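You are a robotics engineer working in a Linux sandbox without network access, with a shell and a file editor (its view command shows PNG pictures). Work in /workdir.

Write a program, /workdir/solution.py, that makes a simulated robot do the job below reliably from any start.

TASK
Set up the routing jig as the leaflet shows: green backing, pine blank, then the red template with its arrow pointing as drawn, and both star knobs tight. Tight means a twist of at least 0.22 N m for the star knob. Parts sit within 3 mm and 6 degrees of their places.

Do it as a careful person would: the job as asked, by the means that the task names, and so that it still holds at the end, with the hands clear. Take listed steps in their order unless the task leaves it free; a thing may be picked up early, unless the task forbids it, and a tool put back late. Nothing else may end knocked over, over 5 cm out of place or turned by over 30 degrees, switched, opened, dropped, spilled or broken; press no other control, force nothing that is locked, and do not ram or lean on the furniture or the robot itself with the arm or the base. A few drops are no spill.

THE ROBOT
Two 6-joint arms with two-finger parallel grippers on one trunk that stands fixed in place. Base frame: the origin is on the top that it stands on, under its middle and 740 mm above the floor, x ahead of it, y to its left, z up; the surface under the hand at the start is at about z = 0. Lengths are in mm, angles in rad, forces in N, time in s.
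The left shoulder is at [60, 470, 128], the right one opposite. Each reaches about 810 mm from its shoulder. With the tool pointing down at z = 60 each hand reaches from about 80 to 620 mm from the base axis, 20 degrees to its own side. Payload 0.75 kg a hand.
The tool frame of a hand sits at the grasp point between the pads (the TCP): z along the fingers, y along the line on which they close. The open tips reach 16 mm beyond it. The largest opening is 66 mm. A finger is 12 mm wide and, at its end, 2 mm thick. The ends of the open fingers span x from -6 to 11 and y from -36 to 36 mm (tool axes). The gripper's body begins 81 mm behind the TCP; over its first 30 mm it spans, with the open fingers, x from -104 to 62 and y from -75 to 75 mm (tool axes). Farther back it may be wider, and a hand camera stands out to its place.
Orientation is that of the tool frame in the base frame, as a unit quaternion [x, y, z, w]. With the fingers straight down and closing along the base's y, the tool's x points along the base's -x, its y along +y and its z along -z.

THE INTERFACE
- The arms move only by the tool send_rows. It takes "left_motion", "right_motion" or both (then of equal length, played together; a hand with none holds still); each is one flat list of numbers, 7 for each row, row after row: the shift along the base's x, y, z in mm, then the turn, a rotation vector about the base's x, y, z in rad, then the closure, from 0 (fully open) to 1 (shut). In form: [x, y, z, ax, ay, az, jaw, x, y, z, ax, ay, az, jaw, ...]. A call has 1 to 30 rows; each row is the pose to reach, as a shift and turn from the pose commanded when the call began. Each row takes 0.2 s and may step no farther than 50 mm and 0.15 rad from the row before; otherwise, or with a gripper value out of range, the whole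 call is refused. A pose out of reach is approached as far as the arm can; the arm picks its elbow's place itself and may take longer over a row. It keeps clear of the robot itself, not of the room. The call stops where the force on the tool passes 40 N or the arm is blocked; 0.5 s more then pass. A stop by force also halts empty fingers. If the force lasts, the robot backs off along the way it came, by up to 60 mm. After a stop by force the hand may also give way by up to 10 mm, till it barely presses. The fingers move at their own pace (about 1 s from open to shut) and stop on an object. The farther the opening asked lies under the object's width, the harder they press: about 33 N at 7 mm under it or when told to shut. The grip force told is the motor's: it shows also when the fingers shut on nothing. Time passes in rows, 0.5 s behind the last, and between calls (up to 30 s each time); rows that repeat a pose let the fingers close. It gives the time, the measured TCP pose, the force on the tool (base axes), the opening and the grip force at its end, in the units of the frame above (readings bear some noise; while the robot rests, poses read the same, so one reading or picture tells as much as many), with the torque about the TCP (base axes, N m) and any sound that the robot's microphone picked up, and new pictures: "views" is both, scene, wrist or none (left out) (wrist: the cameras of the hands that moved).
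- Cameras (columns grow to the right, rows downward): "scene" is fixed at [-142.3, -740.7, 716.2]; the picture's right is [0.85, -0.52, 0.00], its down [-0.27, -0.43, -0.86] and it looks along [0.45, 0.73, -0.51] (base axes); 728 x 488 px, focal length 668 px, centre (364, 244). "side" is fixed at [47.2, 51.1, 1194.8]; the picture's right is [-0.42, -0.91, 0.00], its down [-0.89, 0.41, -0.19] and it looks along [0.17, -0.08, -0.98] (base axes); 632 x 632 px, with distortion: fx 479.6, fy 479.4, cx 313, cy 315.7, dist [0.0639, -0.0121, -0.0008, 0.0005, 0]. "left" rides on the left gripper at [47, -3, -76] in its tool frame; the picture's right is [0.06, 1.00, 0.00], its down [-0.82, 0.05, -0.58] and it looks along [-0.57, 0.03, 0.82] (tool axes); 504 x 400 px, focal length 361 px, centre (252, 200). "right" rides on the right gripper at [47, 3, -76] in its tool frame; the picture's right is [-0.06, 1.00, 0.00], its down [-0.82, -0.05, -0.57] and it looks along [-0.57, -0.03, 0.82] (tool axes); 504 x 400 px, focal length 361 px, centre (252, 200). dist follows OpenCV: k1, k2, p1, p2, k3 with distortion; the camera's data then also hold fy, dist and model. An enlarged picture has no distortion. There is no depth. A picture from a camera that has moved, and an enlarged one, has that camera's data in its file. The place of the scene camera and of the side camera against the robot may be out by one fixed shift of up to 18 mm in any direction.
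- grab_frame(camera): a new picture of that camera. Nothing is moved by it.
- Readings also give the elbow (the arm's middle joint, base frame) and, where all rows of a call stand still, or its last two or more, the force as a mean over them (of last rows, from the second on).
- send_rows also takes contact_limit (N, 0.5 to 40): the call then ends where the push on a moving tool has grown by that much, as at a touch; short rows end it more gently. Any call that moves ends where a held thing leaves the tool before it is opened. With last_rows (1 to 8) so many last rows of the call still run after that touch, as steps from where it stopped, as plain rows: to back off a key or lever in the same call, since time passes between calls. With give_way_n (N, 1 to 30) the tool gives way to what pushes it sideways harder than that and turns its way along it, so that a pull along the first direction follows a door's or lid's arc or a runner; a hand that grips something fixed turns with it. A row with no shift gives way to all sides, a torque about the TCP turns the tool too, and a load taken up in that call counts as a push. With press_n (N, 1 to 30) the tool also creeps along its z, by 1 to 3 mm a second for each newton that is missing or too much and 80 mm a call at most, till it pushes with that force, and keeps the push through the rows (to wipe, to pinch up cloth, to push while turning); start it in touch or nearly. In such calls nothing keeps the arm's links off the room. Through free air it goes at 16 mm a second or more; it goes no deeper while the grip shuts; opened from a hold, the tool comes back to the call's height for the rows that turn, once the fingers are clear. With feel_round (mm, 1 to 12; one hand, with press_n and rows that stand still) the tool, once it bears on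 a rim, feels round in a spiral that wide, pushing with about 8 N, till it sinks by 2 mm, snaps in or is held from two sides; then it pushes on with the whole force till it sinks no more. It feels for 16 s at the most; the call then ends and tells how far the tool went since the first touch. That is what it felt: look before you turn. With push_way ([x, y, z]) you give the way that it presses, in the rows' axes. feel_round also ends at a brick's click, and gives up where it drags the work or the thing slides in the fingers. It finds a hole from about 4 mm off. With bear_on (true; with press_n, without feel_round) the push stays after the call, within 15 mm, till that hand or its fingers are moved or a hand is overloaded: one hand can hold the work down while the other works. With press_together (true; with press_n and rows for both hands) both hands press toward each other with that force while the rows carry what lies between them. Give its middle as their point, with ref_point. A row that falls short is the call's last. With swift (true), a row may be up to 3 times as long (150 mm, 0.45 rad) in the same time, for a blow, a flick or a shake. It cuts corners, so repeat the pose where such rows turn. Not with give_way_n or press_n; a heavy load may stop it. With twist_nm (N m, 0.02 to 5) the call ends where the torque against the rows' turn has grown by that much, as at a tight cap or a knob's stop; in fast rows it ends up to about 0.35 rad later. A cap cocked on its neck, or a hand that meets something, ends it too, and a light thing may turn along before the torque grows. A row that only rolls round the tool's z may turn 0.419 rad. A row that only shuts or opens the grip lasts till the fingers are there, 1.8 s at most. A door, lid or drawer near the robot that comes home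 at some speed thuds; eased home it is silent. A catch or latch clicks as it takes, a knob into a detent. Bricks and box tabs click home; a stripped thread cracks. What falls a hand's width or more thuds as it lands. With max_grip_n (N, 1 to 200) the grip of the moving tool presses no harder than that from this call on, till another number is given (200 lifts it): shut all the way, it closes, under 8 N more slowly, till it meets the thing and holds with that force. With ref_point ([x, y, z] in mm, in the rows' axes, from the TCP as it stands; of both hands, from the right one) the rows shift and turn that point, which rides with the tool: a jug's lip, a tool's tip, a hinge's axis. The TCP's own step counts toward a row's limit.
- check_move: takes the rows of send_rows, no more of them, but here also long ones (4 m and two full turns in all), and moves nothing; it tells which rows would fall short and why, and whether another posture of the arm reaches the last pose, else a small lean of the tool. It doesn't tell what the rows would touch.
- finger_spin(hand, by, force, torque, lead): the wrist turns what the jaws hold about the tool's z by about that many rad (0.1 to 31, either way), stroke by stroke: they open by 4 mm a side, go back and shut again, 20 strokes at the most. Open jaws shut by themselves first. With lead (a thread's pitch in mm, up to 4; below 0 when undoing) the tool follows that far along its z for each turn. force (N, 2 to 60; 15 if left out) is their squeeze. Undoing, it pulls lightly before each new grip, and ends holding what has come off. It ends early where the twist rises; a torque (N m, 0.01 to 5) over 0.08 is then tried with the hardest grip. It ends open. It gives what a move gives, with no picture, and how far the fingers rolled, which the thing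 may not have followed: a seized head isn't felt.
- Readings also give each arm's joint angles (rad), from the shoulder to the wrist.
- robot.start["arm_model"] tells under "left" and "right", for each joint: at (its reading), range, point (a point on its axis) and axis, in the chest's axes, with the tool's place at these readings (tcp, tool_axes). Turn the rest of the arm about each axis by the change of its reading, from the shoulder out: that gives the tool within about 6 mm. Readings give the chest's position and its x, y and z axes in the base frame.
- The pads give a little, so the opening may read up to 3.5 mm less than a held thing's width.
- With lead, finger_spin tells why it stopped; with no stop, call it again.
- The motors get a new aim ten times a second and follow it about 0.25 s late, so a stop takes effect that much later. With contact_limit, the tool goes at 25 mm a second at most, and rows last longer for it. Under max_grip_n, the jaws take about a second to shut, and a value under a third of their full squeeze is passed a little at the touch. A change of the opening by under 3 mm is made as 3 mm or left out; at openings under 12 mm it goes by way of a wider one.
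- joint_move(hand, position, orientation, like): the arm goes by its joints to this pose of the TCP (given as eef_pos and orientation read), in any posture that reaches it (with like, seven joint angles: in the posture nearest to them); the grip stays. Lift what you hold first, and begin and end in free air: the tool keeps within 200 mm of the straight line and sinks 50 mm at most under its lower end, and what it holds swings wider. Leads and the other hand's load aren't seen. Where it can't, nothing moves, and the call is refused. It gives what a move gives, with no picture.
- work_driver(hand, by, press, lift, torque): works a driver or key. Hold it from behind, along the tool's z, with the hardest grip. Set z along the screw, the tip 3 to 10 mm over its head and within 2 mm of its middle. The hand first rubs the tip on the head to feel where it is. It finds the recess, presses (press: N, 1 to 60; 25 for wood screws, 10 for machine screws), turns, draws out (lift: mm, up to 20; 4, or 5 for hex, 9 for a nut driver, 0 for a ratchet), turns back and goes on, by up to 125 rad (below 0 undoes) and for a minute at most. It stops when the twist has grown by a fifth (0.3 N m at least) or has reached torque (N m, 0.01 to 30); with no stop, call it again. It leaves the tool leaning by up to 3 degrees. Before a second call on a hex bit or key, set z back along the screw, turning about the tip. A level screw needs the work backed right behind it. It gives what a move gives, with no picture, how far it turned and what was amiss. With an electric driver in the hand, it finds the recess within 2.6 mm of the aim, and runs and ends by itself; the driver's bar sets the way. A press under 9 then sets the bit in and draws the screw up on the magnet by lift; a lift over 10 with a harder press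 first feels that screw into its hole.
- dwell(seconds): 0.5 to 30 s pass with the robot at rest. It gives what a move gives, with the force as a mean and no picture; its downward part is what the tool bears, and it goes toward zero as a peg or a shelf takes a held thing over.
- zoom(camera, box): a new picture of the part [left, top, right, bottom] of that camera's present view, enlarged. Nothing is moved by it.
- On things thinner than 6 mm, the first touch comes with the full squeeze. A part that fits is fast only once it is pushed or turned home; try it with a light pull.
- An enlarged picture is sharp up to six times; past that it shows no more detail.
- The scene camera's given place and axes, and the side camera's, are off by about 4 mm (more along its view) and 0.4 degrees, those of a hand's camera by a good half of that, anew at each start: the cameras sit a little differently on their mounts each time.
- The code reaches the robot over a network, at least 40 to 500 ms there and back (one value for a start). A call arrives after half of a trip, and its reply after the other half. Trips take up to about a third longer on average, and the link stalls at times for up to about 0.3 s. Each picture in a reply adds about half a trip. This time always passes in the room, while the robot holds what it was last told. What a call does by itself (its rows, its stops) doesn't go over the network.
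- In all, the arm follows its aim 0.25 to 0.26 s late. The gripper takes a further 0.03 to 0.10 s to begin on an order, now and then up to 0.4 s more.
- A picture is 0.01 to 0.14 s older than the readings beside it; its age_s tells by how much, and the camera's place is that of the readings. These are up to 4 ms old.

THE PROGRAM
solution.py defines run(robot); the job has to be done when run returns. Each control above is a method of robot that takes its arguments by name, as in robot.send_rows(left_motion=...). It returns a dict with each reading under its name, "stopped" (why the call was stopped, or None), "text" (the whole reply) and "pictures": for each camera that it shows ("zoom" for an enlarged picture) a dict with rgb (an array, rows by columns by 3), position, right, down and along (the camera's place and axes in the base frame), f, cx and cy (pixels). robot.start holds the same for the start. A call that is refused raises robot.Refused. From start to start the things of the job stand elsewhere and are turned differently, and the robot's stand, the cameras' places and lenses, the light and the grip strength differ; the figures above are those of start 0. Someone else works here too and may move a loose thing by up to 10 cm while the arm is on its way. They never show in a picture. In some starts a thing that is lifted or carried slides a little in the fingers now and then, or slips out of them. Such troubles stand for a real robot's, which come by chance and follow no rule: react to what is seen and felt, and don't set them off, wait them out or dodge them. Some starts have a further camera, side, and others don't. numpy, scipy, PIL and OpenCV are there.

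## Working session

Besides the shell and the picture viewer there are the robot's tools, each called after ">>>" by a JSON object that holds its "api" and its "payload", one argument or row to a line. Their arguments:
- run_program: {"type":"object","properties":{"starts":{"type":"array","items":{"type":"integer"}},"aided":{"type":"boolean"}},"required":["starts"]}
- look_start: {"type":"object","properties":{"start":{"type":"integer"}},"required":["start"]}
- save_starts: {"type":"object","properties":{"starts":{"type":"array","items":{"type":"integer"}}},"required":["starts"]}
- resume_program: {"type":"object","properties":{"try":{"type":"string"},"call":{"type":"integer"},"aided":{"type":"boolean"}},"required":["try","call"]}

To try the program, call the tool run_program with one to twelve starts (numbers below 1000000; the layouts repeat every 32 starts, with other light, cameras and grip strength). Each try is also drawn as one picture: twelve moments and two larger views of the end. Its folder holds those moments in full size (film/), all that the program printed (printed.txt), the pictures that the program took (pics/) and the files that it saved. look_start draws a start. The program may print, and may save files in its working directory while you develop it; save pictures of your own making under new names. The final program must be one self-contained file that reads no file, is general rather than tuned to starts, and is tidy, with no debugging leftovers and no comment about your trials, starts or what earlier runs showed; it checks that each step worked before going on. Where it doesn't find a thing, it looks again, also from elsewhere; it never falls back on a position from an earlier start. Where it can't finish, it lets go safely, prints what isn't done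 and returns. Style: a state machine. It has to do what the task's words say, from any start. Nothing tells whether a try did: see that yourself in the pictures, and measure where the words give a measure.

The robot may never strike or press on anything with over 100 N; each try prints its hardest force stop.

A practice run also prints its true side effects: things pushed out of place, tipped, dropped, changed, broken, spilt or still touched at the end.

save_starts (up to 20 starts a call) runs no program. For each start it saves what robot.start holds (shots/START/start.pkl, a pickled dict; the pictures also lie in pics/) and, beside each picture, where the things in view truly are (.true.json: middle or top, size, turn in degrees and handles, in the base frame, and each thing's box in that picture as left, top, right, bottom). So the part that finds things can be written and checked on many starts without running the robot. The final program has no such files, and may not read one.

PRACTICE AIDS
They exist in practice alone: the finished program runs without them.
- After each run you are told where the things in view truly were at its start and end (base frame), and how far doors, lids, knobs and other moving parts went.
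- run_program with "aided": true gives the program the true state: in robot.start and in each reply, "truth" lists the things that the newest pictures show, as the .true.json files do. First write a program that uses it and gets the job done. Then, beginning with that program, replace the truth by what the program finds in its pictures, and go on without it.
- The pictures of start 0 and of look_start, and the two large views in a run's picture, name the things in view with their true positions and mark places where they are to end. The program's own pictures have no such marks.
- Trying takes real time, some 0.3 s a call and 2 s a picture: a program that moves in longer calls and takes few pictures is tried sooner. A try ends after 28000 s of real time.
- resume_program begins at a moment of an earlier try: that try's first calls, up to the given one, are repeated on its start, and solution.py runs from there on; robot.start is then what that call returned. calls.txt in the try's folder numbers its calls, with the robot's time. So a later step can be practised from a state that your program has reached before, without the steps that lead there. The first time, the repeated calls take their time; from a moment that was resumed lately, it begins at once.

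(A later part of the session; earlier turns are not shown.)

```bash
cd /workdir; cat src/30_view.py src/40_things.py
```

```text
# ----------------------------------------------------------------------------
# Pictures, and fitting a thing's edges to them.
# ----------------------------------------------------------------------------

def finger_hulls(opening):
    """The corners of both fingers and of their carriers, in the tool's frame."""
    finger = np.array([[8.3, 0, 16.1], [8.3, 2.2, 16.1], [-1.5, 0, 16.1], [-1.5, 2.2, 16.1],
                       [22.6, 0, -52], [22.6, 29.5, -52], [-12.9, 0, -52], [-12.9, 29.5, -52]])
    carrier = np.array([[x, y, z] for x, z in ((23, -40), (0, -40), (-12, -52)) for y in (8, 90)])
    return [(hull + [0, opening / 2, 0]) * [1, way, 1] for hull in (finger, carrier) for way in (1, -1)]


def sample(image, pixels):
    """The image's values at an array of (column, row) places."""
    flat = pixels.reshape(-1, pixels.shape[-2], 2).astype(np.float32)
    values = cv2.remap(image, flat, None, cv2.INTER_LINEAR, borderMode=cv2.BORDER_REPLICATE)
    return values.reshape(pixels.shape[:-1] + image.shape[2:])


def tints(rgb):
    """Lightness, redness and yellowness, as logarithms."""
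    r, g, b = np.moveaxis(np.log(rgb + 6.0), -1, 0)
    return np.stack([(r + g + b) / 3, r - g, g - b], -1)


class View:
    """A hand camera's picture and the joint readings at which it was taken."""

    def __init__(self, arm, picture, q, opening=None):
        self.arm, self.q = arm, q
        self.f, self.centre = picture["f"], np.array([picture["cx"], picture["cy"]]) - 0.5
        self.rgb = cv2.GaussianBlur(picture["rgb"].astype(np.float32), (0, 0), 0.7)
        self.free = np.ones(self.rgb.shape[:2], np.uint8)
        if opening is not None:
            self.free = self.without([apply(self.tool, hull) for hull in finger_hulls(opening)], 3)

    @property
    def tool(self):
        return self.arm.chain.forward(self.q + self.arm.offset)

    @property
    def pose(self):
        return self.tool @ self.arm.mount

    def bench_tint(self):
        """The commonest dull colour of the picture."""
        values = tints(self.rgb[::4, ::4][self.free[::4, ::4] > 0])
        values = values[np.abs(values[:, 1:]).max(1) < 0.22]
        grey = np.median(values, axis=0)
        for _ in range(5):
            near = np.argsort(np.abs((values - grey) * [0.1, 1, 1]).sum(1))
            grey = np.median(values[near[:len(near) // 2 + 1]], axis=0)
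        return grey

    def tint(self, rgb):
        """The tints of colours against that of the bench."""
        return tints(rgb) - self.arm.grey

    def project(self, points, camera=None):
        seen = apply(inverse(self.pose if camera is None else camera), points)
        return self.centre + self.f * seen[..., :2] / np.maximum(seen[..., 2:], 1.0)

    def at_height(self, pixels, height):
        """Where the rays through pixels meet a level plane."""
        camera = self.pose
        flat = (np.asarray(pixels, float) - self.centre) / self.f
        rays = flat @ camera[:3, :2].T + camera[:3, 2]
        return camera[:3, 3] + rays * (height - camera[2, 3]) / np.minimum(rays[..., 2:], -0.05)

    def without(self, hulls, margin=2):
        """The mask of free pixels, less those that convex things hide."""
        free, camera = self.free.copy(), self.pose
        for hull in hulls:
            ahead = hull[apply(inverse(camera), hull)[:, 2] > 5]
            if len(ahead) > 2:
                outline = cv2.convexHull(np.round(self.project(ahead, camera)).astype(np.int32))
                cv2.fillConvexPoly(free, outline, 0)
                cv2.polylines(free, [outline], True, 0, 2 * margin)
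        return free

    def shows(self, pixels, free=None):
        free = self.free if free is None else free
        u, v = np.moveaxis(np.round(pixels).astype(int), -1, 0)
        rows, columns = free.shape
        inside = (u > 2) & (u < columns - 3) & (v > 2) & (v < rows - 3)
        return inside & (free[v.clip(0, rows - 1), u.clip(0, columns - 1)] > 0)


OUTLINE, CREASE, HOLE, INLAY = range(4)


class Prism:
    """A flat outline, given as points and outward normals, drawn out along z. Its edges are eased."""

    def __init__(self, outline, low, high, ease=0.0):
        self.points, self.normals = outline
        self.low, self.high, self.ease = low, high, ease
        self.hull = np.vstack([self.points + UP * low, self.points + UP * high])

    def edges(self, eye):
        """Points, directions, outward ways and kinds of the edges that an eye sees."""
        facing = ((eye - self.points) * self.normals).sum(1) > 0
        parts = []
        for z, way in ((self.high, 1), (self.low, -1)):
            cap = (eye[2] - z) * way > 0
            seen = facing | cap
            parts.append((self.points[seen] + UP * z, np.cross(UP, self.normals[seen]), self.normals[seen],
                          np.tile(UP * way, (seen.sum(), 1)), np.where(facing & cap, CREASE, OUTLINE)[seen]))
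        heights = np.arange(self.low + 1.5, self.high - 1, 2.0)
        for i in np.flatnonzero(facing != np.roll(facing, 1)):
            ways = np.tile([UP, self.normals[i], self.normals[i - 1]], (len(heights), 1, 1))
            parts.append(((self.points[i] + self.points[i - 1]) / 2 + heights[:, None] * UP,
                          *np.moveaxis(ways, 1, 0), np.full(len(heights), OUTLINE)))
        points, along, one, other, kinds = map(np.concatenate, zip(*parts))
        across = unit(np.cross(along, points - eye))
        across *= np.where((across * (one + other)).sum(1, keepdims=True) < 0, -1, 1)
        rounding = np.where(kinds[:, None] == CREASE, unit(one + other), across)
        inward = (one + other) / (1 + (one * other).sum(1, keepdims=True))
        return points + self.ease * (rounding - inward), along, np.where(kinds[:, None] == CREASE, one, across), kinds


class Mark:
    """An outline on the face at height z: a hole's rim, or the border of another colour."""

    def __init__(self, outline, z, kind=HOLE, way=1):
        self.points, self.normals = outline
        self.z, self.kind, self.way = z, kind, way

    def edges(self, eye):
        count = len(self.points) if (eye[2] - self.z) * self.way > 0 else 0
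        return (self.points[:count] + UP * self.z, np.cross(UP, self.normals[:count]),
                self.normals[:count], np.full(count, self.kind))


class Pin(Prism):
    """A rod under a thing, which shows only from the side."""

    def edges(self, eye):
        side_on = abs(eye[1]) > 2 * (eye[2] - self.high)
        return tuple(part[:len(part) * int(side_on)] for part in super().edges(eye))


class Lines:
    """Straight stretches of an outline: (start, end, outward way) each."""

    def __init__(self, lines, step=2.0):
        rows = [(point, unit(np.subtract(b, a)), out) for a, b, out in lines
                for point in np.linspace(a, b, round(math.dist(a, b) / step) + 2)[1:-1]]
        self.rows = np.array(rows, float)

    def edges(self, eye):
        return (*np.moveaxis(self.rows, 1, 0), np.full(len(self.rows), OUTLINE))


def circle(radius, x=0.0, y=0.0, count=32):
    angles = np.arange(count) * 2 * math.pi / count
    normals = np.c_[np.cos(angles), np.sin(angles), np.zeros(count)]
    return radius * normals + [x, y, 0], normals


def polygon(corners, step=4.0):
    """Points along the sides of a polygon whose corners run anticlockwise."""
    corners = np.c_[corners, np.zeros(len(corners))]
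    points, normals = [], []
    for a, b in zip(corners, np.roll(corners, -1, 0)):
        count = max(9, round(np.linalg.norm(b - a) / step))
        points.append(np.linspace(a, b, count))
        normals.append(np.tile(unit(np.cross(b - a, UP)), (count, 1)))
    return np.vstack(points), np.vstack(normals)


def rectangle(length, width, step=4.0):
    return polygon(np.array([[1, 1], [-1, 1], [-1, -1], [1, -1]]) * [length / 2, width / 2], step)


class Edges:
    """For each visible edge point of a thing, the colour steps found across it in one view."""

    def __init__(self, kind, place, view, free, spread, widest):
        camera = view.pose
        eye = apply(inverse(place), camera[:3, 3])
        points, along, out, kinds = map(np.concatenate, zip(*[e.edges(eye) for e in kind.edges]))
        to_image = inverse(place) @ camera
        pixels = view.project(points, to_image)
        seen = view.shows(pixels, free)
        self.total, self.count = len(points), int(seen.sum())
        if not self.count:
            return
        points, along, out, kinds, pixels = (v[seen] for v in (points, along, out, kinds, pixels))
        tangent = view.project(points + 0.05 * along, to_image) - pixels
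        self.weight = np.clip(np.linalg.norm(tangent, axis=1) / 0.05, 0.2, 1.0)
        tangent = unit(tangent)
        normal = tangent[:, ::-1] * [1, -1]
        normal *= np.where((normal * (view.project(points + 0.05 * out, to_image) - pixels)).sum(1) < 0, -1, 1)[:, None]
        moves = np.array([view.project(points + 0.01 * axis, to_image) - pixels for axis in np.eye(3)])
        slope = (moves * normal).sum(2).T / 0.01
        self.slope = np.c_[slope, np.cross(points, slope), (slope * out).sum(1) * (kinds == OUTLINE)]
        self.doubt = np.sqrt(((self.slope[:, :6] @ spread) * self.slope[:, :6]).sum(1))
        reach = int(np.clip(2.5 * self.doubt.max() + 2, 3, widest))
        steps = np.arange(-reach - 3, reach + 3.1, 0.5)
        line = pixels[:, None] + steps[:, None] * normal[:, None]
        colours = sum(sample(view.rgb, line + k * tangent[:, None]) for k in (-1.2, 0, 1.2)) / 3
        step = colours[:, 7:-5] - colours[:, 5:-7]
        height = np.linalg.norm(step, axis=2)
        inner, outer = view.tint(colours[:, 1:-11]), view.tint(colours[:, 11:-1])
        like_in, like_out = kind.likeness(inner), kind.likeness(outer)
        fitting = np.choose(kinds[:, None], [
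            (0.1 + 0.9 * like_in) * (1 - 0.6 * like_out),
            0.05 + 0.45 * np.maximum(like_in, like_out),
            (0.1 + 0.9 * like_out) * np.where(step.sum(2) > 0, 1, 0.8 * (1 - like_in)),
            np.clip(inner[..., 2] - outer[..., 2], 0, 0.3) / 0.3])
        contrast = height / (0.05 * colours[:, 6:-6].sum(2) / 3 + 4)
        value = (fitting * contrast ** 2 / (1 + contrast ** 2) * view.shows(line[:, 6:-6], free))[:, 1:-1]
        before, top, after = height[:, :-2], height[:, 1:-1], height[:, 2:]
        value *= (top >= before) & (top > after)
        exact = steps[7:-7] + 0.25 * (after - before) / np.maximum(2 * top - before - after, 1e-6)
        best = np.argsort(-value, axis=1)[:, :5]
        self.offsets = np.take_along_axis(exact, best, 1)
        self.values = np.take_along_axis(value, best, 1)
        self.pixels, self.normal, self.kinds = pixels, normal, kinds


class Fit:
    """The pose at which a thing's edges best match some views, near an expected pose.

    spread is the covariance of that pose, as a shift and turn in the thing's own frame.
    Light makes an outline look a little wider or narrower: that is a seventh unknown.
    """

    SWELL = 0.25

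    def __init__(self, kind, expected, spread, views, hulls=(), tries=24, widest=30):
        self.pose, self.spread, self.information = expected, spread, np.zeros((6, 6))
        self.support, self.seen, self.merit = 0.0, 0.0, -1e9
        masks = [view.without(hulls) for view in views]
        prior = np.eye(7) / self.SWELL ** 2
        prior[:6, :6] = np.linalg.inv(spread)
        draws = np.random.default_rng(0).standard_normal((tries, 7)) @ np.linalg.cholesky(np.linalg.inv(prior)).T
        for scale in (1.0, 0.3, 0.05):
            found = [Edges(kind, self.pose, view, free, spread * scale ** 2, widest)
                     for view, free in zip(views, masks)]
            found = [e for e in found if e.count]
            if sum(e.count for e in found) < 12:
                return
            slope, offsets, values, weight, wide = (
                np.concatenate([getattr(e, name) for e in found])
                for name in ("slope", "offsets", "values", "weight", "doubt"))
            here = np.r_[six_of(inverse(expected) @ self.pose), 0]
            moves = np.vstack([np.zeros(7), draws[:int(tries * scale ** 2)] * scale])
            for width in np.geomspace(max(min(np.median(wide), widest / 2) * 0.6, 0.8), 0.6, 9):
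                misses = offsets - (moves @ slope.T)[..., None]
                share = values * np.exp(-0.5 * (misses / width) ** 2)
                match = share.sum(2)
                share *= (weight / (match + 0.08))[..., None] / (width ** 2 + 0.3)
                information = np.einsum("tn,ni,nj->tij", share.sum(2), slope, slope, optimize=True)
                pull = (share * misses).sum(2) @ slope - (moves + here) @ prior
                moves += np.linalg.solve(information + prior, pull[..., None])[..., 0]
            stray = (((moves + here) @ prior) * (moves + here)).sum(1)
            best = int(np.argmax(np.log1p(match / 0.15) @ weight - stray))
            self.pose = self.pose @ nudge(moves[best, :6])
        self.spread = np.linalg.inv(information[best] + prior)[:6, :6]
        self.information = np.linalg.inv(self.spread) - prior[:6, :6]
        self.support = float(np.average(match[best] > 0.12, weights=weight))
        self.seen = sum(e.count / e.total for e in found)
        self.merit = float(weight @ (np.minimum(match[best], 0.5) - 0.15) - stray[best] / 4)


def spread_of(*deviations):
    """A covariance from three deviations in mm and three in degrees."""
    return np.diag(np.r_[deviations[:3], np.radians(deviations[3:])] ** 2)

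# ----------------------------------------------------------------------------
# The things of the job. A thing's frame is at the middle of its top face.
# ----------------------------------------------------------------------------

def rise(value, low, high):
    return np.clip((value - low) / (high - low), 0, 1)


def dull(t):
    return 1 - rise(np.hypot(t[..., 1], t[..., 2]), 0.12, 0.22)


def pale_wood(t):
    return (rise(t[..., 1] + t[..., 2], 0.2, 0.33) * rise(t[..., 2] - t[..., 1], -0.03, 0.04)
            * (1 - rise(t[..., 2], 0.5, 0.7)))


def dark_wood(t):
    return rise(t[..., 1], 0.13, 0.21) * rise(t[..., 1] - t[..., 2], -0.04, 0.02) * (1 - rise(t[..., 1], 0.45, 0.6))


def red(t):
    return rise(t[..., 1] - t[..., 2], 0.2, 0.45)


def green(t):
    return rise(-t[..., 1], 0.1, 0.22)


def brass(t):
    return rise(t[..., 2] - t[..., 1], 0.14, 0.3) * rise(t[..., 2], 0.3, 0.45) * rise(t[..., 1], -0.15, -0.05)


def white(t):
    return dull(t) * rise(t[..., 0], -0.3, 0.3)


def ivory(t):
    return (1 - rise(np.hypot(t[..., 1], t[..., 2]), 0.2, 0.32)) * rise(t[..., 0], -0.6, 0.1)


def steel(t):
    return dull(t) * (0.6 + 0.4 * rise(np.abs(t[..., 0]), 0.1, 0.4))


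def black(t):
    return dull(t) * (1 - rise(t[..., 0], -0.6, 0.1))


def star():
    """The outline of a knob's six lobes."""
    lobe = [(-30, 13.6), (-21, 14.6), (-12, 16.2), (-6, 17.4), (0, 18.0), (6, 17.4), (12, 16.2), (21, 14.6)]
    corners = np.array([rot_z(rad(turn + angle))[:, 0] * radius for turn in range(0, 360, 60) for angle, radius in lobe])
    following = np.roll(corners, -1, 0)
    return (corners + following) / 2, unit(np.cross(following - corners, UP))


def block(length, width, low, high, x=0.0, y=0.0):
    """A solid for clearance checks: its frame, its half sizes and whether it is round."""
    return pose([x, y, (low + high) / 2]), np.array([length, width, high - low]) / 2, False


def rod(radius, low, high, x=0.0, y=0.0):
    return pose([x, y, (low + high) / 2]), np.array([radius, radius, (high - low) / 2]), True


def skin(half, is_round, step=14.0):
    """Points along the rims of a solid, at several heights."""
    rim = circle(half[0], count=12)[0] if is_round else rectangle(2 * half[0], 2 * half[1], step)[0]
    return np.vstack([rim + UP * z for z in np.linspace(-half[2], half[2], 2 + int(half[2] / 15))])


class Kind:
    """What one sort of thing looks like and how much room it takes."""

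    def __init__(self, name, size, likeness, edges=None, solids=None):
        self.name, self.size, self.likeness = name, np.array(size, float), likeness
        length, width, self.height = size
        self.edges = edges or [Prism(rectangle(length, width), -self.height, 0, 0.6)]
        self.solids = solids or [block(length, width, -self.height, 0)]
        self.round = self.solids[0][2]
        self.middle = np.array([0, 0, -self.height / 2])
        self.hulls = [apply(frame, skin(half, is_round)) for frame, half, is_round in self.solids]
        self.points = np.vstack(self.hulls)


BASE_HEIGHT = 18.0
STUD_HEIGHT = 57.0
PIN_HOLES = [(38.4, 60.0), (38.4, -60.0)]
PEG_HOLES = [(-35.2, 45.0), (-35.2, -45.0)]
STUDS = [(0.0, 80.0), (0.0, -80.0)]
ARROW = [(-52, -7), (20, -7), (20, -18), (54, 0), (20, 18), (20, 7), (-52, 7)]

BASE = Kind("base", (140, 250, 18), pale_wood,
            [Prism(rectangle(140, 250, 6), -18, 0)]
            + [Mark(circle(4.25, *hole, 20), -0.6) for hole in PIN_HOLES]
            + [Mark(circle(6.3, *hole, 24), -0.6) for hole in PEG_HOLES],
            [block(140, 250, -18, 0)] + [rod(3, 0, STUD_HEIGHT, *stud) for stud in STUDS])
FENCE = Kind("fence", (160, 20, 35), steel,
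             [Prism(rectangle(160, 20), -24, 0, 0.9)] + [Pin(circle(4, x, 0, 12), -34.5, -25) for x in (60, -60)],
             [block(160, 20, -24, 0), rod(4, -35, -24, 60), rod(4, -35, -24, -60)])
PEG = Kind("peg", (12, 12, 40), brass,
           [Prism(circle(6), -39, -1), Mark(circle(5), 0, CREASE), Mark(circle(5), -40, CREASE, -1)], [rod(6, -40, 0)])
BACKING = Kind("backing", (150, 56, 12), green)
BLANK = Kind("blank", (150, 56, 19), pale_wood)
TEMPLATE = Kind("template", (192, 54, 8), red,
                [Prism(rectangle(192, 54), -8, 0, 0.6), Mark(polygon(ARROW, 3), 0)]
                + [Mark(circle(3.4, x, 0, 16), -0.3) for x in (80, -80)])
COLLAR = Kind("collar", (22, 22, 10), ivory,
              [Prism(circle(11, count=40), -10, 0), Mark(circle(3.3, count=20), 0)], [rod(11, -10, 0)])
KNOB = Kind("knob", (36, 32, 24), black,
            [Prism(star(), -12, 0, 1.0), Mark(circle(5.03), 0, INLAY)], [rod(18, -12, 0), rod(10, -24, -12)])
BOARDS = (BACKING, BLANK, TEMPLATE)
HOLDER = Kind("holder", (180, 94, 20), dark_wood)
LEAFLET = Kind("leaflet", (297, 420, 1), white, [Mark(rectangle(297, 420, 8), 0, OUTLINE)],
               [block(357, 420, -110, 0, -30)])
REST = Kind("template rest", (124, 50, 12), dark_wood)
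FINGERS = Kind("fingers", (10, 70, 70), black, [Lines([
    (np.multiply(a, [1, way, 1]), np.multiply(b, [1, way, 1]), np.multiply(out, [1, way, 1]))
    for way in (1, -1) for a, b, out in (((8.3, 35.2, 16), (18, 53.7, -30), (1, 0, 0)),
                                         ((8.3, 33, 16), (-1.5, 33, 16.2), (0, -1, 0)),
                                         ((-1.5, 33, 16.2), (-10.9, 33, -40), (0, -1, 0)))], 1.2)])


class Solids:
    """A set of boxes and rods, placed in the room."""

    def __init__(self, placed):
        """placed: (pose, solids) pairs."""
        rows = [(inverse(place @ frame), half, is_round) for place, solids in placed
                for frame, half, is_round in solids]
        self.backs, self.halves, self.round = map(np.array, zip(*rows))

    def distance(self, points):
        """From each point to the nearest solid; below 0 inside one."""
        local = np.abs(points @ self.backs[:, :3, :3].transpose(0, 2, 1) + self.backs[:, None, :3, 3])
        local[self.round, :, 0] = np.hypot(local[self.round, :, 0], local[self.round, :, 1])
        local[self.round, :, 1] = -1e3
        beyond = local - self.halves[:, None]
        outside = np.maximum(beyond, 0)
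        return (np.sqrt(np.einsum("ijk,ijk->ij", outside, outside)) + np.minimum(beyond.max(2), 0)).min(0)

    def above_bench(self):
        """The same without the first solid, which is the bench itself."""
        rest = copy.copy(self)
        rest.backs, rest.halves, rest.round = self.backs[1:], self.halves[1:], self.round[1:]
        return rest

    def hide(self, eye, point):
        return self.distance(np.linspace(eye, point, 60)).min() < -1
```

```bash
cd /workdir; cat src/55_detect.py src/60_plan.py
```

```text
# ----------------------------------------------------------------------------
# Finding the loose things: guesses from colour, each then tried by its edges.
# ----------------------------------------------------------------------------

RESTING = spread_of(3, 3, 2, 1.5, 1.5, 3)
LEANING = spread_of(4, 4, 6, 6, 6, 4)


def blobs(view, mask, height, least, most):
    """The pixels of each blob whose size, at this height, lies between two areas in square mm."""
    count, labels, stats, middles = cv2.connectedComponentsWithStats((mask & (view.free > 0)).astype(np.uint8))
    for i in range(1, count):
        away = np.linalg.norm(view.at_height(middles[i], height) - view.pose[:3, 3])
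        if away < 650 and least < stats[i, cv2.CC_STAT_AREA] * (away / view.f) ** 2 < most:
            yield np.argwhere(labels == i)[:, ::-1].astype(float)


def lying(kind, middle, heading):
    """The pose of a round thing that lies on its side, its top toward the heading."""
    turn = rot_z(heading) @ rot_y(math.pi / 2)
    return pose(middle - turn @ kind.middle, turn)


def peg_guesses(view, floor):
    for pixels in blobs(view, brass(view.tint(view.rgb)) > 0.5, floor + 15, 70, 900):
        yield pose(view.at_height(pixels.mean(0), floor + 20) + UP * 20), spread_of(2, 2, 1.5, 2, 2, 1)
        ground = view.at_height(pixels, floor + 6)
        way = np.linalg.eigh(np.cov(ground.T))[1][:, -1]
        yield lying(PEG, ground.mean(0), math.atan2(way[1], way[0])), spread_of(1.5, 2, 2, 6, 2, 1)
        yield pose(view.at_height(pixels.mean(0), floor + 20) + UP * 20), spread_of(8, 8, 3, 20, 20, 1)


def knob_guesses(view, floor):
    tint = view.tint(view.rgb)
    for pixels in blobs(view, tint[..., 2] - np.maximum(tint[..., 1], 0) * 0.5 > 0.25, floor + 24, 35, 220):
        for yaw in (0, rad(20), rad(40)):
            yield pose(view.at_height(pixels.mean(0), floor + 24), rot_z(yaw)), spread_of(1.5, 1.5, 1.5, 2, 2, 10)


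def collar_guesses(view, floor):
    tint = view.tint(view.rgb)
    size = int(30 * view.f / view.pose[2, 3]) | 1
    light = cv2.morphologyEx(tint[..., 0].astype(np.float32), cv2.MORPH_TOPHAT, np.ones((size, size)))
    mask = cv2.morphologyEx(((light > 0.3) & (dull(tint) > 0.5)).astype(np.uint8), cv2.MORPH_OPEN, np.ones((3, 3)))
    for pixels in blobs(view, mask > 0, floor + 10, 130, 620):
        yield pose(view.at_height(pixels.mean(0), floor + 10)), spread_of(2.5, 2.5, 1.5, 2, 2, 1)


def bar_guesses(kind, views, top):
    """Guesses for a long thing whose top is at about this height."""
    def value(view):
        tint = view.tint(view.rgb)
        if kind is FENCE:
            return np.clip(tint[..., 0], -0.4, 0.7) * dull(tint) - 0.3 * (1 - dull(tint))
        return kind.likeness(tint) - 0.3

    image = overhead(views, top, value)[0]
    for _, place, yaw in best_rectangles(image, *kind.size[:2], np.radians(np.arange(0, 180, 4)), 3 + 3 * (kind is FENCE)):
        for turn in (0, math.pi)[:1 + (kind is TEMPLATE)]:
            yield pose([*place, top], rot_z(yaw + turn))


def guesses(kind, views, floor):
    """Poses and spreads to try, for a thing that rests on a surface at this height."""
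    if kind.round:
        finder = {PEG: peg_guesses, KNOB: knob_guesses, COLLAR: collar_guesses}[kind]
        return [guess for view in views for guess in finder(view, floor)]
    if kind is not FENCE:
        return [(place, LEANING if floor else RESTING) for place in bar_guesses(kind, views, floor + kind.height)]
    standing = [(place, spread_of(3, 3, 5, 3, 3, 3)) for place in bar_guesses(kind, views, floor + 39)]
    return standing + [(place @ pose([0, 12 * way, -10], rot_x(-way * math.pi / 2)), spread_of(3, 2, 3, 2, 3, 2))
                       for place in bar_guesses(kind, views, floor + 20) for way in (1, -1)]


def facing_views(kind, place, views, solids):
    """The nearest of the views that see a place."""
    middle = apply(place, kind.middle)
    ends = apply(place, kind.middle + np.outer([-0.4, 0, 0.4], [kind.size[0], 0, 0]))
    good = [view for view in views
            if view.shows(view.project(ends)).any() and not solids.hide(view.pose[:3, 3], middle + UP * 4)]
    return sorted(good, key=lambda view: np.linalg.norm(view.pose[:3, 3] - middle))[:4]


def detect(kind, views, solids, floors):
    """The places where a kind of thing shows in the views, the surest first."""
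    tried, fits = [], []
    for place, spread in (guess for floor in floors for guess in guesses(kind, views, floor)):
        if any(np.array_equal(spread, other_spread) and np.abs(place - other)[:3, 3].max() < 4
               and np.abs(place - other)[:3, :3].max() < 0.15 for other, other_spread in tried):
            continue
        tried.append((place, spread))
        seeing = facing_views(kind, place, views, solids)
        fit = Fit(kind, place, spread, seeing) if seeing else None
        if fit and fit.support > 0.55 and fit.seen > 0.4 and fit.merit > 5:
            if solids.distance(apply(fit.pose, [kind.middle]))[0] > 1:
                fits.append(fit)
    found = []
    for fit in sorted(fits, key=lambda fit: -fit.merit):
        taken = Solids([(other.pose, kind.solids) for other in found]) if found else None
        if not taken or taken.distance(apply(fit.pose, [kind.middle]))[0] > kind.size[1] / 4:
            found.append(fit)
    return found


def find_leaflet(base, views):
    """The leaflet stands behind the base and leans back; it may stand to either side."""
    fits = [Fit(LEAFLET, base @ pose([155, y, -13.5], rot_y(rad(-60.7))) @ pose([148.5, 0, 0]),
                spread_of(4, 15, 8, 2, 0.5, 1.5), views) for y in range(-120, 121, 30)]
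    return max(fits, key=lambda fit: fit.merit)

# ----------------------------------------------------------------------------
# The bench as far as it is known, and ways to take and carry things across it.
# ----------------------------------------------------------------------------

# What stands round the base: the walls to its left and behind it, and the next job to its right.
SURROUNDINGS = [block(2000, 200, -100, 900, 0, 504), block(200, 2400, -100, 900, 460, 0),
                block(112, 62, -18, 13, 20, -425), block(90, 20, -18, 110, 20, -428),
                block(135, 135, -18, 176, -10, -600), block(220, 560, -18, 250, 260, -750)]
BENCH_TOP = [block(3000, 3000, -200, 0)]
POST = [rod(54, 0, 45), rod(36, 0, 120), rod(28, 0, 600, -8)]
ARM_FOOT = [rod(106, 0, 14), rod(70, 0, 80), rod(58, 0, 165)]
PAD = np.array([3.3, 0, 11])        # the middle of the pads' grip, in the tool's frame


def finger_points():
    """Points on one shut finger and its carrier, each with the room that it needs."""
    rows = []
    for back in (0, 3, 6, 10, 14, 19, 25, 32, 40, 50, 62, 76):
        depth = min(back, 62)
        for x in np.linspace(-1.5 - 0.45 * depth, 8.3 + 0.2 * depth + 0.15 * max(depth - 25, 0), 3 + back // 20):
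            rows += [(x, y, 16 - back, 0.7 + 0.06 * back) for y in (0.15 * max(back - 20, 0), 2.2 + 0.43 * depth)]
    return np.array(rows)


FINGER = finger_points()
HAND = np.array([(x, y, z, 6) for z, xs in ((-72, (-24, 0, 24)), (-84, (-37, 30)), (-100, (-37, 30)))
                 for x in xs for y in np.linspace(-77, 77, 9)]
                + [(x, y, z, 6) for x, z in ((52, -73), (63, -85), (50, -94)) for y in (-10, 10)]
                + [(x, y, z, 8) for x, z in ((-60, -90), (-82, -81), (-104, -85), (-104, -110), (-90, -130))
                   for y in (-23, 0, 23)]
                + [(0, 0, z, 48) for z in (-140, -170, -200)], float)


class Thing:
    def __init__(self, kind, place, loose=True):
        self.kind, self.pose, self.loose = kind, place, loose

    @property
    def middle(self):
        return apply(self.pose, self.kind.middle)


def level(kind, place):
    """The pose of a thing, made exact where it plainly rests flat, its top up if it has two alike."""
    if place[2, 2] < -0.1 and kind not in (FENCE, KNOB):
        place = place @ pose(2 * kind.middle, rot_x(math.pi))
    if lean_of(place) < rad(2.5 if kind is FENCE else 6 if kind.round else 3):
        middle = apply(place, kind.middle)
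        if abs(middle[2] - kind.height / 2) < 2.5:
            middle[2] = kind.height / 2
        return pose(middle - kind.middle, rot_z(yaw_of(place)))
    return place


def alike(kind, place, any_spin=False):
    """The poses in which a thing looks the same as in this one."""
    if not kind.round:
        return [place] if kind is TEMPLATE else [place, place @ pose(rotation=rot_z(math.pi))]
    if lean_of(place) > rad(8) and kind is not KNOB:
        across = unit(np.cross(UP, place[:3, 2]))
        place = pose(place[:3, 3], np.c_[np.cross(across, place[:3, 2]), across, place[:3, 2]])
        ends = [place, place @ pose(2 * kind.middle, rot_y(math.pi))]
        return [end @ pose(rotation=rot_z(spin)) for end in ends for spin in (0, math.pi)]
    count = 6 if kind is KNOB and not any_spin else 24
    return [place @ pose(rotation=rot_z(spin)) for spin in np.arange(count) * 2 * math.pi / count]


class Grasp:
    """A way to hold a thing. Only some suit putting it in its place.

    tool is the tool's pose in the frame of the held thing. The fingers may come down rolled
    against the thing, at the pose entry; it rights itself between them as they shut.
    """

    def __init__(self, cost, point, axes, width, installs=False, pad=PAD, roll=0):
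        rolled = axes @ rot_x(rad(roll))
        self.cost, self.width, self.installs = cost + 2 * bool(roll), width, installs and not roll
        self.tool, self.entry = (pose(np.array(point) - turn @ pad, turn) for turn in (axes, rolled))
        self.opening = min(FULL_OPENING, width + 13 + abs(roll) / 2)


@functools.cache
def grasps_of(kind):
    """All ways to hold a kind of thing, the best first."""
    grasps = []
    if kind is KNOB:
        grasps += [Grasp(0, (0, 0, -9), tool_axes(0), 31, True, PAD * [0, 1, 1])]
        grasps += [Grasp(1 + abs(pitch) / 30, (0, 0, -7), tool_axes(0, rad(pitch)), 31, roll=roll)
                   for pitch in (0, 15, -15, 30, -30, 42, -42) for roll in (0, 12, -12)]
    elif kind.round:
        depths = (12, 7) if kind is PEG else (3.5, 2.2)
        for pitch, deep, back in itertools.product((0, 10, -10, 20, -20, 30, -30, 40, -40, 50, -50, 60, -60), (0, 1), (0, 3.5)):
            if abs(pitch) > 30 or pitch == 0 or not back:
                grasps.append(Grasp(abs(pitch) / 20 + deep / 2 + back / 4, (0, 0, -depths[deep]), tool_axes(0, rad(pitch)),
                                    kind.size[0], abs(pitch) <= 30, PAD + UP * back))
        grasps += [Grasp(4 + abs(pitch - 90) / 30, kind.middle, tool_axes(0, rad(pitch * way)), kind.size[0], pad=PAD + UP * 3)
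                   for pitch in (75, 90, 105) for way in (1, -1)]
    else:
        depth, most_roll = {FENCE: (13, 12), BACKING: (2.8, 5), BLANK: (4.5, 6), TEMPLATE: (2.2, 4)}[kind]
        for yaw, along, pitch, roll in itertools.product((0, math.pi), (0, 18, -18, 36, -36, 54, -54),
                                                         (0, 15, -15, 30, -30, 42, -42), (0, most_roll, -most_roll)):
            # The camera has to see the thing's end.
            ahead = (kind.size[0] / 2 - along * math.cos(yaw))
            sees_end = ahead < {15: 76, 0: 112}.get(pitch, 200)
            grasps.append(Grasp(abs(along) / 20 + abs(pitch) / 12, (along, 0, -depth + abs(pitch) / 18),
                                tool_axes(yaw, rad(pitch)), kind.size[1],
                                sees_end and abs(along) < 40 and abs(pitch) < 20, roll=roll))
    if kind is FENCE:
        grasps += [Grasp(1 + abs(along) / 20 + abs(pitch) / 40, (along, 0, -12),
                         rot_x(math.pi / 2) @ tool_axes(yaw, rad(pitch)), 24, pad=PAD + UP)
                   for yaw in (0, math.pi) for along in (0, 20, -20, 38, -38) for pitch in (0, 20, -20, 40, -40, 50, -50)]
    body = Solids([(np.eye(4), kind.solids)])
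    return sorted((grasp for grasp in grasps if (body.distance(apply(grasp.tool, HAND[:, :3])) > HAND[:, 3] + 3).all()),
                  key=lambda grasp: grasp.cost)


def touches_on(thing):
    """Ways to set both fingertips on top of a long thing, to drag it."""
    body = apply(thing.pose, thing.kind.hulls[0])
    top = pose([*body.mean(0)[:2], body[:, 2].max()], rot_z(yaw_of(thing.pose)))
    back = inverse(thing.pose) @ top
    return [Grasp(abs(pitch) / 20, back[:3, 3], back[:3, :3] @ tool_axes(rad(yaw), rad(pitch)), 27,
                  pad=np.array([3.4 - 4.9 * np.sign(pitch), 0, 16.1]))
            for pitch in (0, 15, -15, 30, -30) for yaw in (90, -90, 0, 180)[:2 if thing.kind is FENCE else 4]]


class Bench:
    """All that is known to stand on the bench."""

    def __init__(self, calibration):
        self.calibration, self.things = calibration, []

    def solids(self, *without, fixed_only=False):
        base = self.calibration.base
        placed = [(np.eye(4), BENCH_TOP + POST), (base, BASE.solids + SURROUNDINGS)]
        placed += [(pose(arm.chain.shoulder * [1, 1, 0]), ARM_FOOT) for arm in self.calibration.arms]
        return Solids(placed + [(thing.pose, thing.kind.solids) for thing in self.things
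                                if thing not in without and not (fixed_only and thing.loose)])


def clearances(arm, q, opening, solids, load=None):
    """The room left round the fingers, the rest of the arm, and a load given as points in the tool's frame."""
    true = q + arm.offset
    elbow, wrist, tool = arm.chain.links(true)
    fingers = FINGER[:, :3] + [0, opening / 2, 0]
    riding = [fingers, fingers * [1, -1, 1], HAND[:, :3]] + ([] if load is None else [load])
    upper = rot_z(arm.chain.sign * true[0]) @ rot_y(true[1])
    links = np.vstack([np.linspace(elbow, wrist, 7),
                       arm.chain.shoulder + np.array([[-22, 42, 305], [-22, -42, 305]]) @ upper.T])
    away = solids.distance(np.vstack([links, apply(tool, np.vstack(riding))]))
    on_links, on_fingers, on_hand, on_load = np.split(away, np.cumsum([len(links), 2 * len(FINGER), len(HAND)]))
    return ((on_fingers - np.tile(FINGER[:, 3], 2)).min(),
            min((on_hand - HAND[:, 3]).min(), on_links[:7].min() - 50, on_links[7:].min() - 6),
            on_load.min(initial=1e3))


def strain(arm, tool, openings, solids, lift):
    """A cost for working at this pose, after coming down by lift (a shift); infinite if there is no room."""
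    q, above = arm.joints_for(tool), arm.joints_for(shifted(tool, lift))
    if q is None or above is None or abs(q[5] - above[5]) > 1 or abs(q[5]) > 2.85:
        return math.inf
    fingers, rest = 1e3, 1e3
    for joints, opening in [(q, opening) for opening in openings] + [(above, FULL_OPENING)]:
        room = clearances(arm, joints, opening, solids)
        fingers, rest = min(fingers, room[0]), min(rest, room[1])
        if min(fingers, rest) < 0:
            return math.inf
    return (max(0, 1 - fingers / 5) ** 2 + 2 * max(0, 1 - rest / 20) ** 2 + 0.1 * abs(q[5])
            + 2 * max(0, 0.55 - (q[2] - arm.chain.crank)))


class Plan:
    """An arm takes a thing with a grasp and brings it to a target: its place in the jig, or a resting spot."""

    def __init__(self, cost, arm, thing, seen_as, grasp, target, installs=False, drags=False):
        self.cost, self.arm, self.thing, self.seen_as = cost, arm, thing, seen_as
        self.grasp, self.target, self.installs, self.drags = grasp, target, installs, drags


APPROACH = 50.0     # how far over a thing the hand stops to look


class Planner:
    """Plans for one thing, with all else standing where it is."""

    def __init__(self, bench, thing, step, *ignored):
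        self.bench, self.thing, self.kind, self.step = bench, thing, thing.kind, step
        self.solids, self.grasps = bench.solids(thing, *ignored), grasps_of(thing.kind)
        self.left, self.right = bench.calibration.arms
        self.known = {}

    def best_of(self, arm, grasp, place, drop=None):
        """The cheapest of a pose's likenesses, as (cost, pose): to take the thing there, or to leave it after a drop."""
        key = (arm, grasp, place.tobytes(), drop)
            options = [(math.inf, place, None)]
            for like in alike(self.kind, place, any_spin=bool(drop)):
                tool = like @ (grasp.tool if drop else grasp.entry)
                if tool[2, 2] < -0.45 and abs(tool[2, 1]) < 0.55:
                    lift = UP * drop if drop else -tool[:3, 2] * APPROACH
                    options.append((strain(arm, tool, (grasp.opening, grasp.width), self.solids, lift), like, tool))
            options.sort(key=lambda option: option[0])
            self.known[key] = next((cost, like) for cost, like, tool in options
                                   if cost == math.inf or arm.may_go(tool, grasp.opening))

    def move(self, arm, start, target, installs=False):
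        """The best plan that takes the thing from one pose to another with one grasp, or None."""
        best = None
        for grasp in self.grasps:
            if best and grasp.cost >= best.cost - 0.3:
                break
            if grasp.installs or not installs:
                taking, seen_as = self.best_of(arm, grasp, start)
                if taking < math.inf:
                    release = raised(target, self.step.release) if installs else target
                    leaving, left_as = self.best_of(arm, grasp, release, self.step.hover if installs else 40)
                    cost = grasp.cost + taking + leaving
                    if cost < (best.cost if best else math.inf):
                        best = Plan(cost, arm, self.thing, seen_as, grasp, target @ inverse(release) @ left_as, installs)
        return best

    def install(self, start):
        return self.move(self.left, start, self.bench.calibration.base @ self.step.goal, True)

    def spots(self, arm, turn, count):
        """Roomy poses, in the given attitude, that this arm and the left one reach. A board may lie on the holder."""
        grid = np.stack(np.meshgrid(np.arange(130, 460, 20.0), np.arange(-110, 520, 20.0)), -1).reshape(-1, 2)
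        away = np.array([np.linalg.norm(grid - one.chain.shoulder[:2], axis=1) for one in (arm, self.left)])
        ahead = np.abs(grid[:, 1] - self.left.chain.shoulder[1]) < 3.4 * (grid[:, 0] - self.left.chain.shoulder[0])
        usable = (away.max(0) < 575) & (away.min(0) > 260) & ahead
        grid, away = grid[usable], away.max(0)[usable]
        sides = self.solids.above_bench()
        room = sides.distance(np.c_[grid, np.full(len(grid), 6.0)])
        detour = np.linalg.norm(grid - self.thing.pose[:2, 3], axis=1)
        worth = np.minimum(room, 70) - 0.25 * np.maximum(away - 530, 0) - 0.03 * detour
        options = []
        while len(options) < count and worth.max() > -20:
            i = np.argmax(worth)
            for yaw in np.radians(np.arange(0, 180, 30))[:1 if self.kind.round and turn[2, 2] > 0.9 else 6]:
                place = pose(rotation=rot_z(yaw) @ turn)
                points = apply(place, self.kind.points)
                place[:3, 3] = [*(grid[i] - apply(place, self.kind.middle)[:2]), -points[:, 2].min()]
                gap = sides.distance(points + place[:3, 3]).min()
                if gap > 10:
                    options.append((worth[i] + min(gap, 40), place))
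            worth[np.linalg.norm(grid - grid[i], axis=1) < 35] = -math.inf
        spots = [place for _, place in sorted(options, key=lambda option: -option[0])]
        if self.kind in BOARDS:
            tops = [raised(thing.pose, self.kind.height) for thing in self.bench.things if thing.kind is HOLDER]
            spots += [top for top in tops if sides.distance(apply(raised(top, 4), self.kind.points)).min() > 3]
        return spots

    def by_way_of(self, start, turn, onward):
        """The best plan to a resting spot from which the function onward finds a further plan."""
        plans = []
        for arm in (self.left, self.right):
            if any(self.best_of(arm, grasp, start)[0] < math.inf for grasp in self.grasps):
                moves = (self.move(arm, start, spot) for spot in self.spots(arm, turn, 20))
                pairs = ((plan, onward(plan.target)) for plan in moves if plan)
                for plan, further in itertools.islice((pair for pair in pairs if pair[1]), 3):
                    plan.cost += 5 + further.cost
                    plans.append(plan)
        return min(plans, key=lambda plan: plan.cost, default=None)

    def put_away(self, arm, grasp):
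        """A plan that stands the thing, which is held with this grasp, on a free spot."""
        for spot in self.spots(arm, np.eye(3), 30):
            cost, left_as = self.best_of(arm, grasp, spot, 40)
            if cost < math.inf:
                return Plan(cost, arm, self.thing, self.thing.pose, grasp, left_as)
        return None

    def stand_up(self, start):
        """A plan that leads to the jig by way of a spot where the thing stands upright."""
        plan = self.by_way_of(start, np.eye(3), self.install)
        if plan is None and self.kind is FENCE and abs(start[2, 0]) < 0.7 and start[2, 2] < 0.7:
            # One grasp cannot roll the fence from its side on to its pins: it goes by way of its end.
            return self.by_way_of(start, rot_y(-math.pi / 2), self.stand_up)
        return plan

    def onward(self, start):
        return self.install(start) or self.stand_up(start)

    def drag(self):
        """A plan that drags a long thing over the bench to where it can be taken."""
        start, sides = self.thing.pose, self.solids.above_bench()
        points = apply(raised(start, 3), self.kind.points)
        if self.kind.round or points[:, 2].max() > 30:
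            return None
        least = min(sides.distance(points).min() - 0.5, 2)
        for length, heading in itertools.product((14, 28, 45, 80), np.radians(np.arange(0, 360, 45))):
            shift = rot_z(yaw_of(start) + heading)[:, 0] * length
            if min(sides.distance(points + shift * t).min() for t in np.linspace(0, 1, 8)) < least:
                continue
            for touch, arm in itertools.product(touches_on(self.thing), (self.left, self.right)):
                tools = (start @ touch.tool, shifted(start @ touch.tool, shift))
                if all(strain(arm, tool, [touch.opening], self.solids, UP * APPROACH) < 2
                       and arm.may_go(tool, touch.opening) for tool in tools):
                    if self.onward(shifted(start, 0.7 * shift)):
                        return Plan(12, arm, self.thing, start, touch, shifted(start, shift), drags=True)
                    break
        return None

    def plan(self):
        """The first move of the shortest way from the thing's pose to its place in the jig, or None."""
        start = self.thing.pose
        return self.onward(start) or self.drag() or self.by_way_of(start, attitude(start), self.stand_up)

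    def make_room(self):
        """A plan that moves away a loose neighbour which is in the way, or None."""
        others = [other for other in self.bench.things if other.loose and other is not self.thing]
        for other in sorted(others, key=lambda other: np.linalg.norm(other.middle - self.thing.middle))[:4]:
            def frees(spot):
                moved = Bench(self.bench.calibration)
                moved.things = self.bench.things + [Thing(other.kind, spot)]
                return Planner(moved, self.thing, self.step, other).plan()

            if Planner(self.bench, self.thing, self.step, other).plan():
                plan = Planner(self.bench, other, None).by_way_of(other.pose, attitude(other.pose), frees)
                if plan:
                    return plan
        return None


def attitude(place):
    """How a thing rests, whatever its heading: upright, or on one of its sides."""
    flat = 0 if abs(place[2, 0]) < 0.7 else 1
    return np.round(rot_z(flat * math.pi / 2 - math.atan2(place[1, flat], place[0, flat])) @ place[:3, :3])


def route(arm, goal, solids, opening, load=None):
    """The stops of a clear way through the air to a pose of the tool."""
    end = arm.joints_for(goal, 0.0)

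    def room(q):
        return min(clearances(arm, q, opening, solids, load))

    def over(q, height, drawn_in):
        tool = arm.chain.forward(q + arm.offset)
        out = (tool[:3, 3] - arm.chain.shoulder) * [1, 1, 0]
        way = unit(out) * np.sign(380 - np.linalg.norm(out))
        for shift in range(drawn_in, 200, 20):
            stop = arm.joints_for(shifted(tool, way * shift + UP * max(height - tool[2, 3], 0)))
            if stop is not None and room(stop) > 5:
                return stop
        return q

    def least_room(stops):
        path = [q for a, b in zip([arm.q] + stops, stops) for q in arm.swing(a, b, 25.0)]
        ease = np.minimum(np.arange(1, len(path) + 1), np.arange(len(path))[::-1])
        return min(room(q) - min(22, min(ends) + 6 * steps) for q, steps in zip(path, ease))

    ends = (room(arm.q) - 1, room(end) - 1)
    best = (least_room([end]), [end])
    for height, drawn_in in itertools.product((130, 170, 220, 280), (0, 60, 120)):
        if best[0] >= 0:
            break
        first, last = over(arm.q, height, drawn_in), over(end, height, drawn_in)
        for stops in ([first, end], [last, end], [first, last, end]):
            margin = least_room(stops)
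            if best[0] < 0 and margin > best[0] + 0.5:
                best = (margin, stops)
    return best[1]


def viewpoint(arm, point, distance, solids, heading=None):
    """A pose of the tool from which its camera sees a point between the fingertips, from about this far."""
    options = []
    for yaw, pitch, nearer in itertools.product(np.radians(np.arange(0, 360, 20)), (0, 12, 25), (1, 0.8, 0.65)):
        axes = tool_axes(yaw, rad(pitch))
        ray = axes @ arm.mount[:3, :3] @ unit([0, -0.2, 1])
        tool = pose(point - ray * distance * nearer - axes @ arm.mount[:3, 3], axes)
        q = arm.joints_for(tool)
        if q is not None:
            turn = abs(q[5] - arm.q[5]) if heading is None else 3 * abs(wrap(yaw - heading))
            options.append((0.4 * turn + 4 * (1 - nearer) - pitch / 50, q, tool))
    for _, q, tool in sorted(options, key=lambda option: option[0]):
        if min(clearances(arm, q, FULL_OPENING, solids)) > 15 and not solids.hide((tool @ arm.mount)[:3, 3], point + UP * 25):
            return tool
    return None
```

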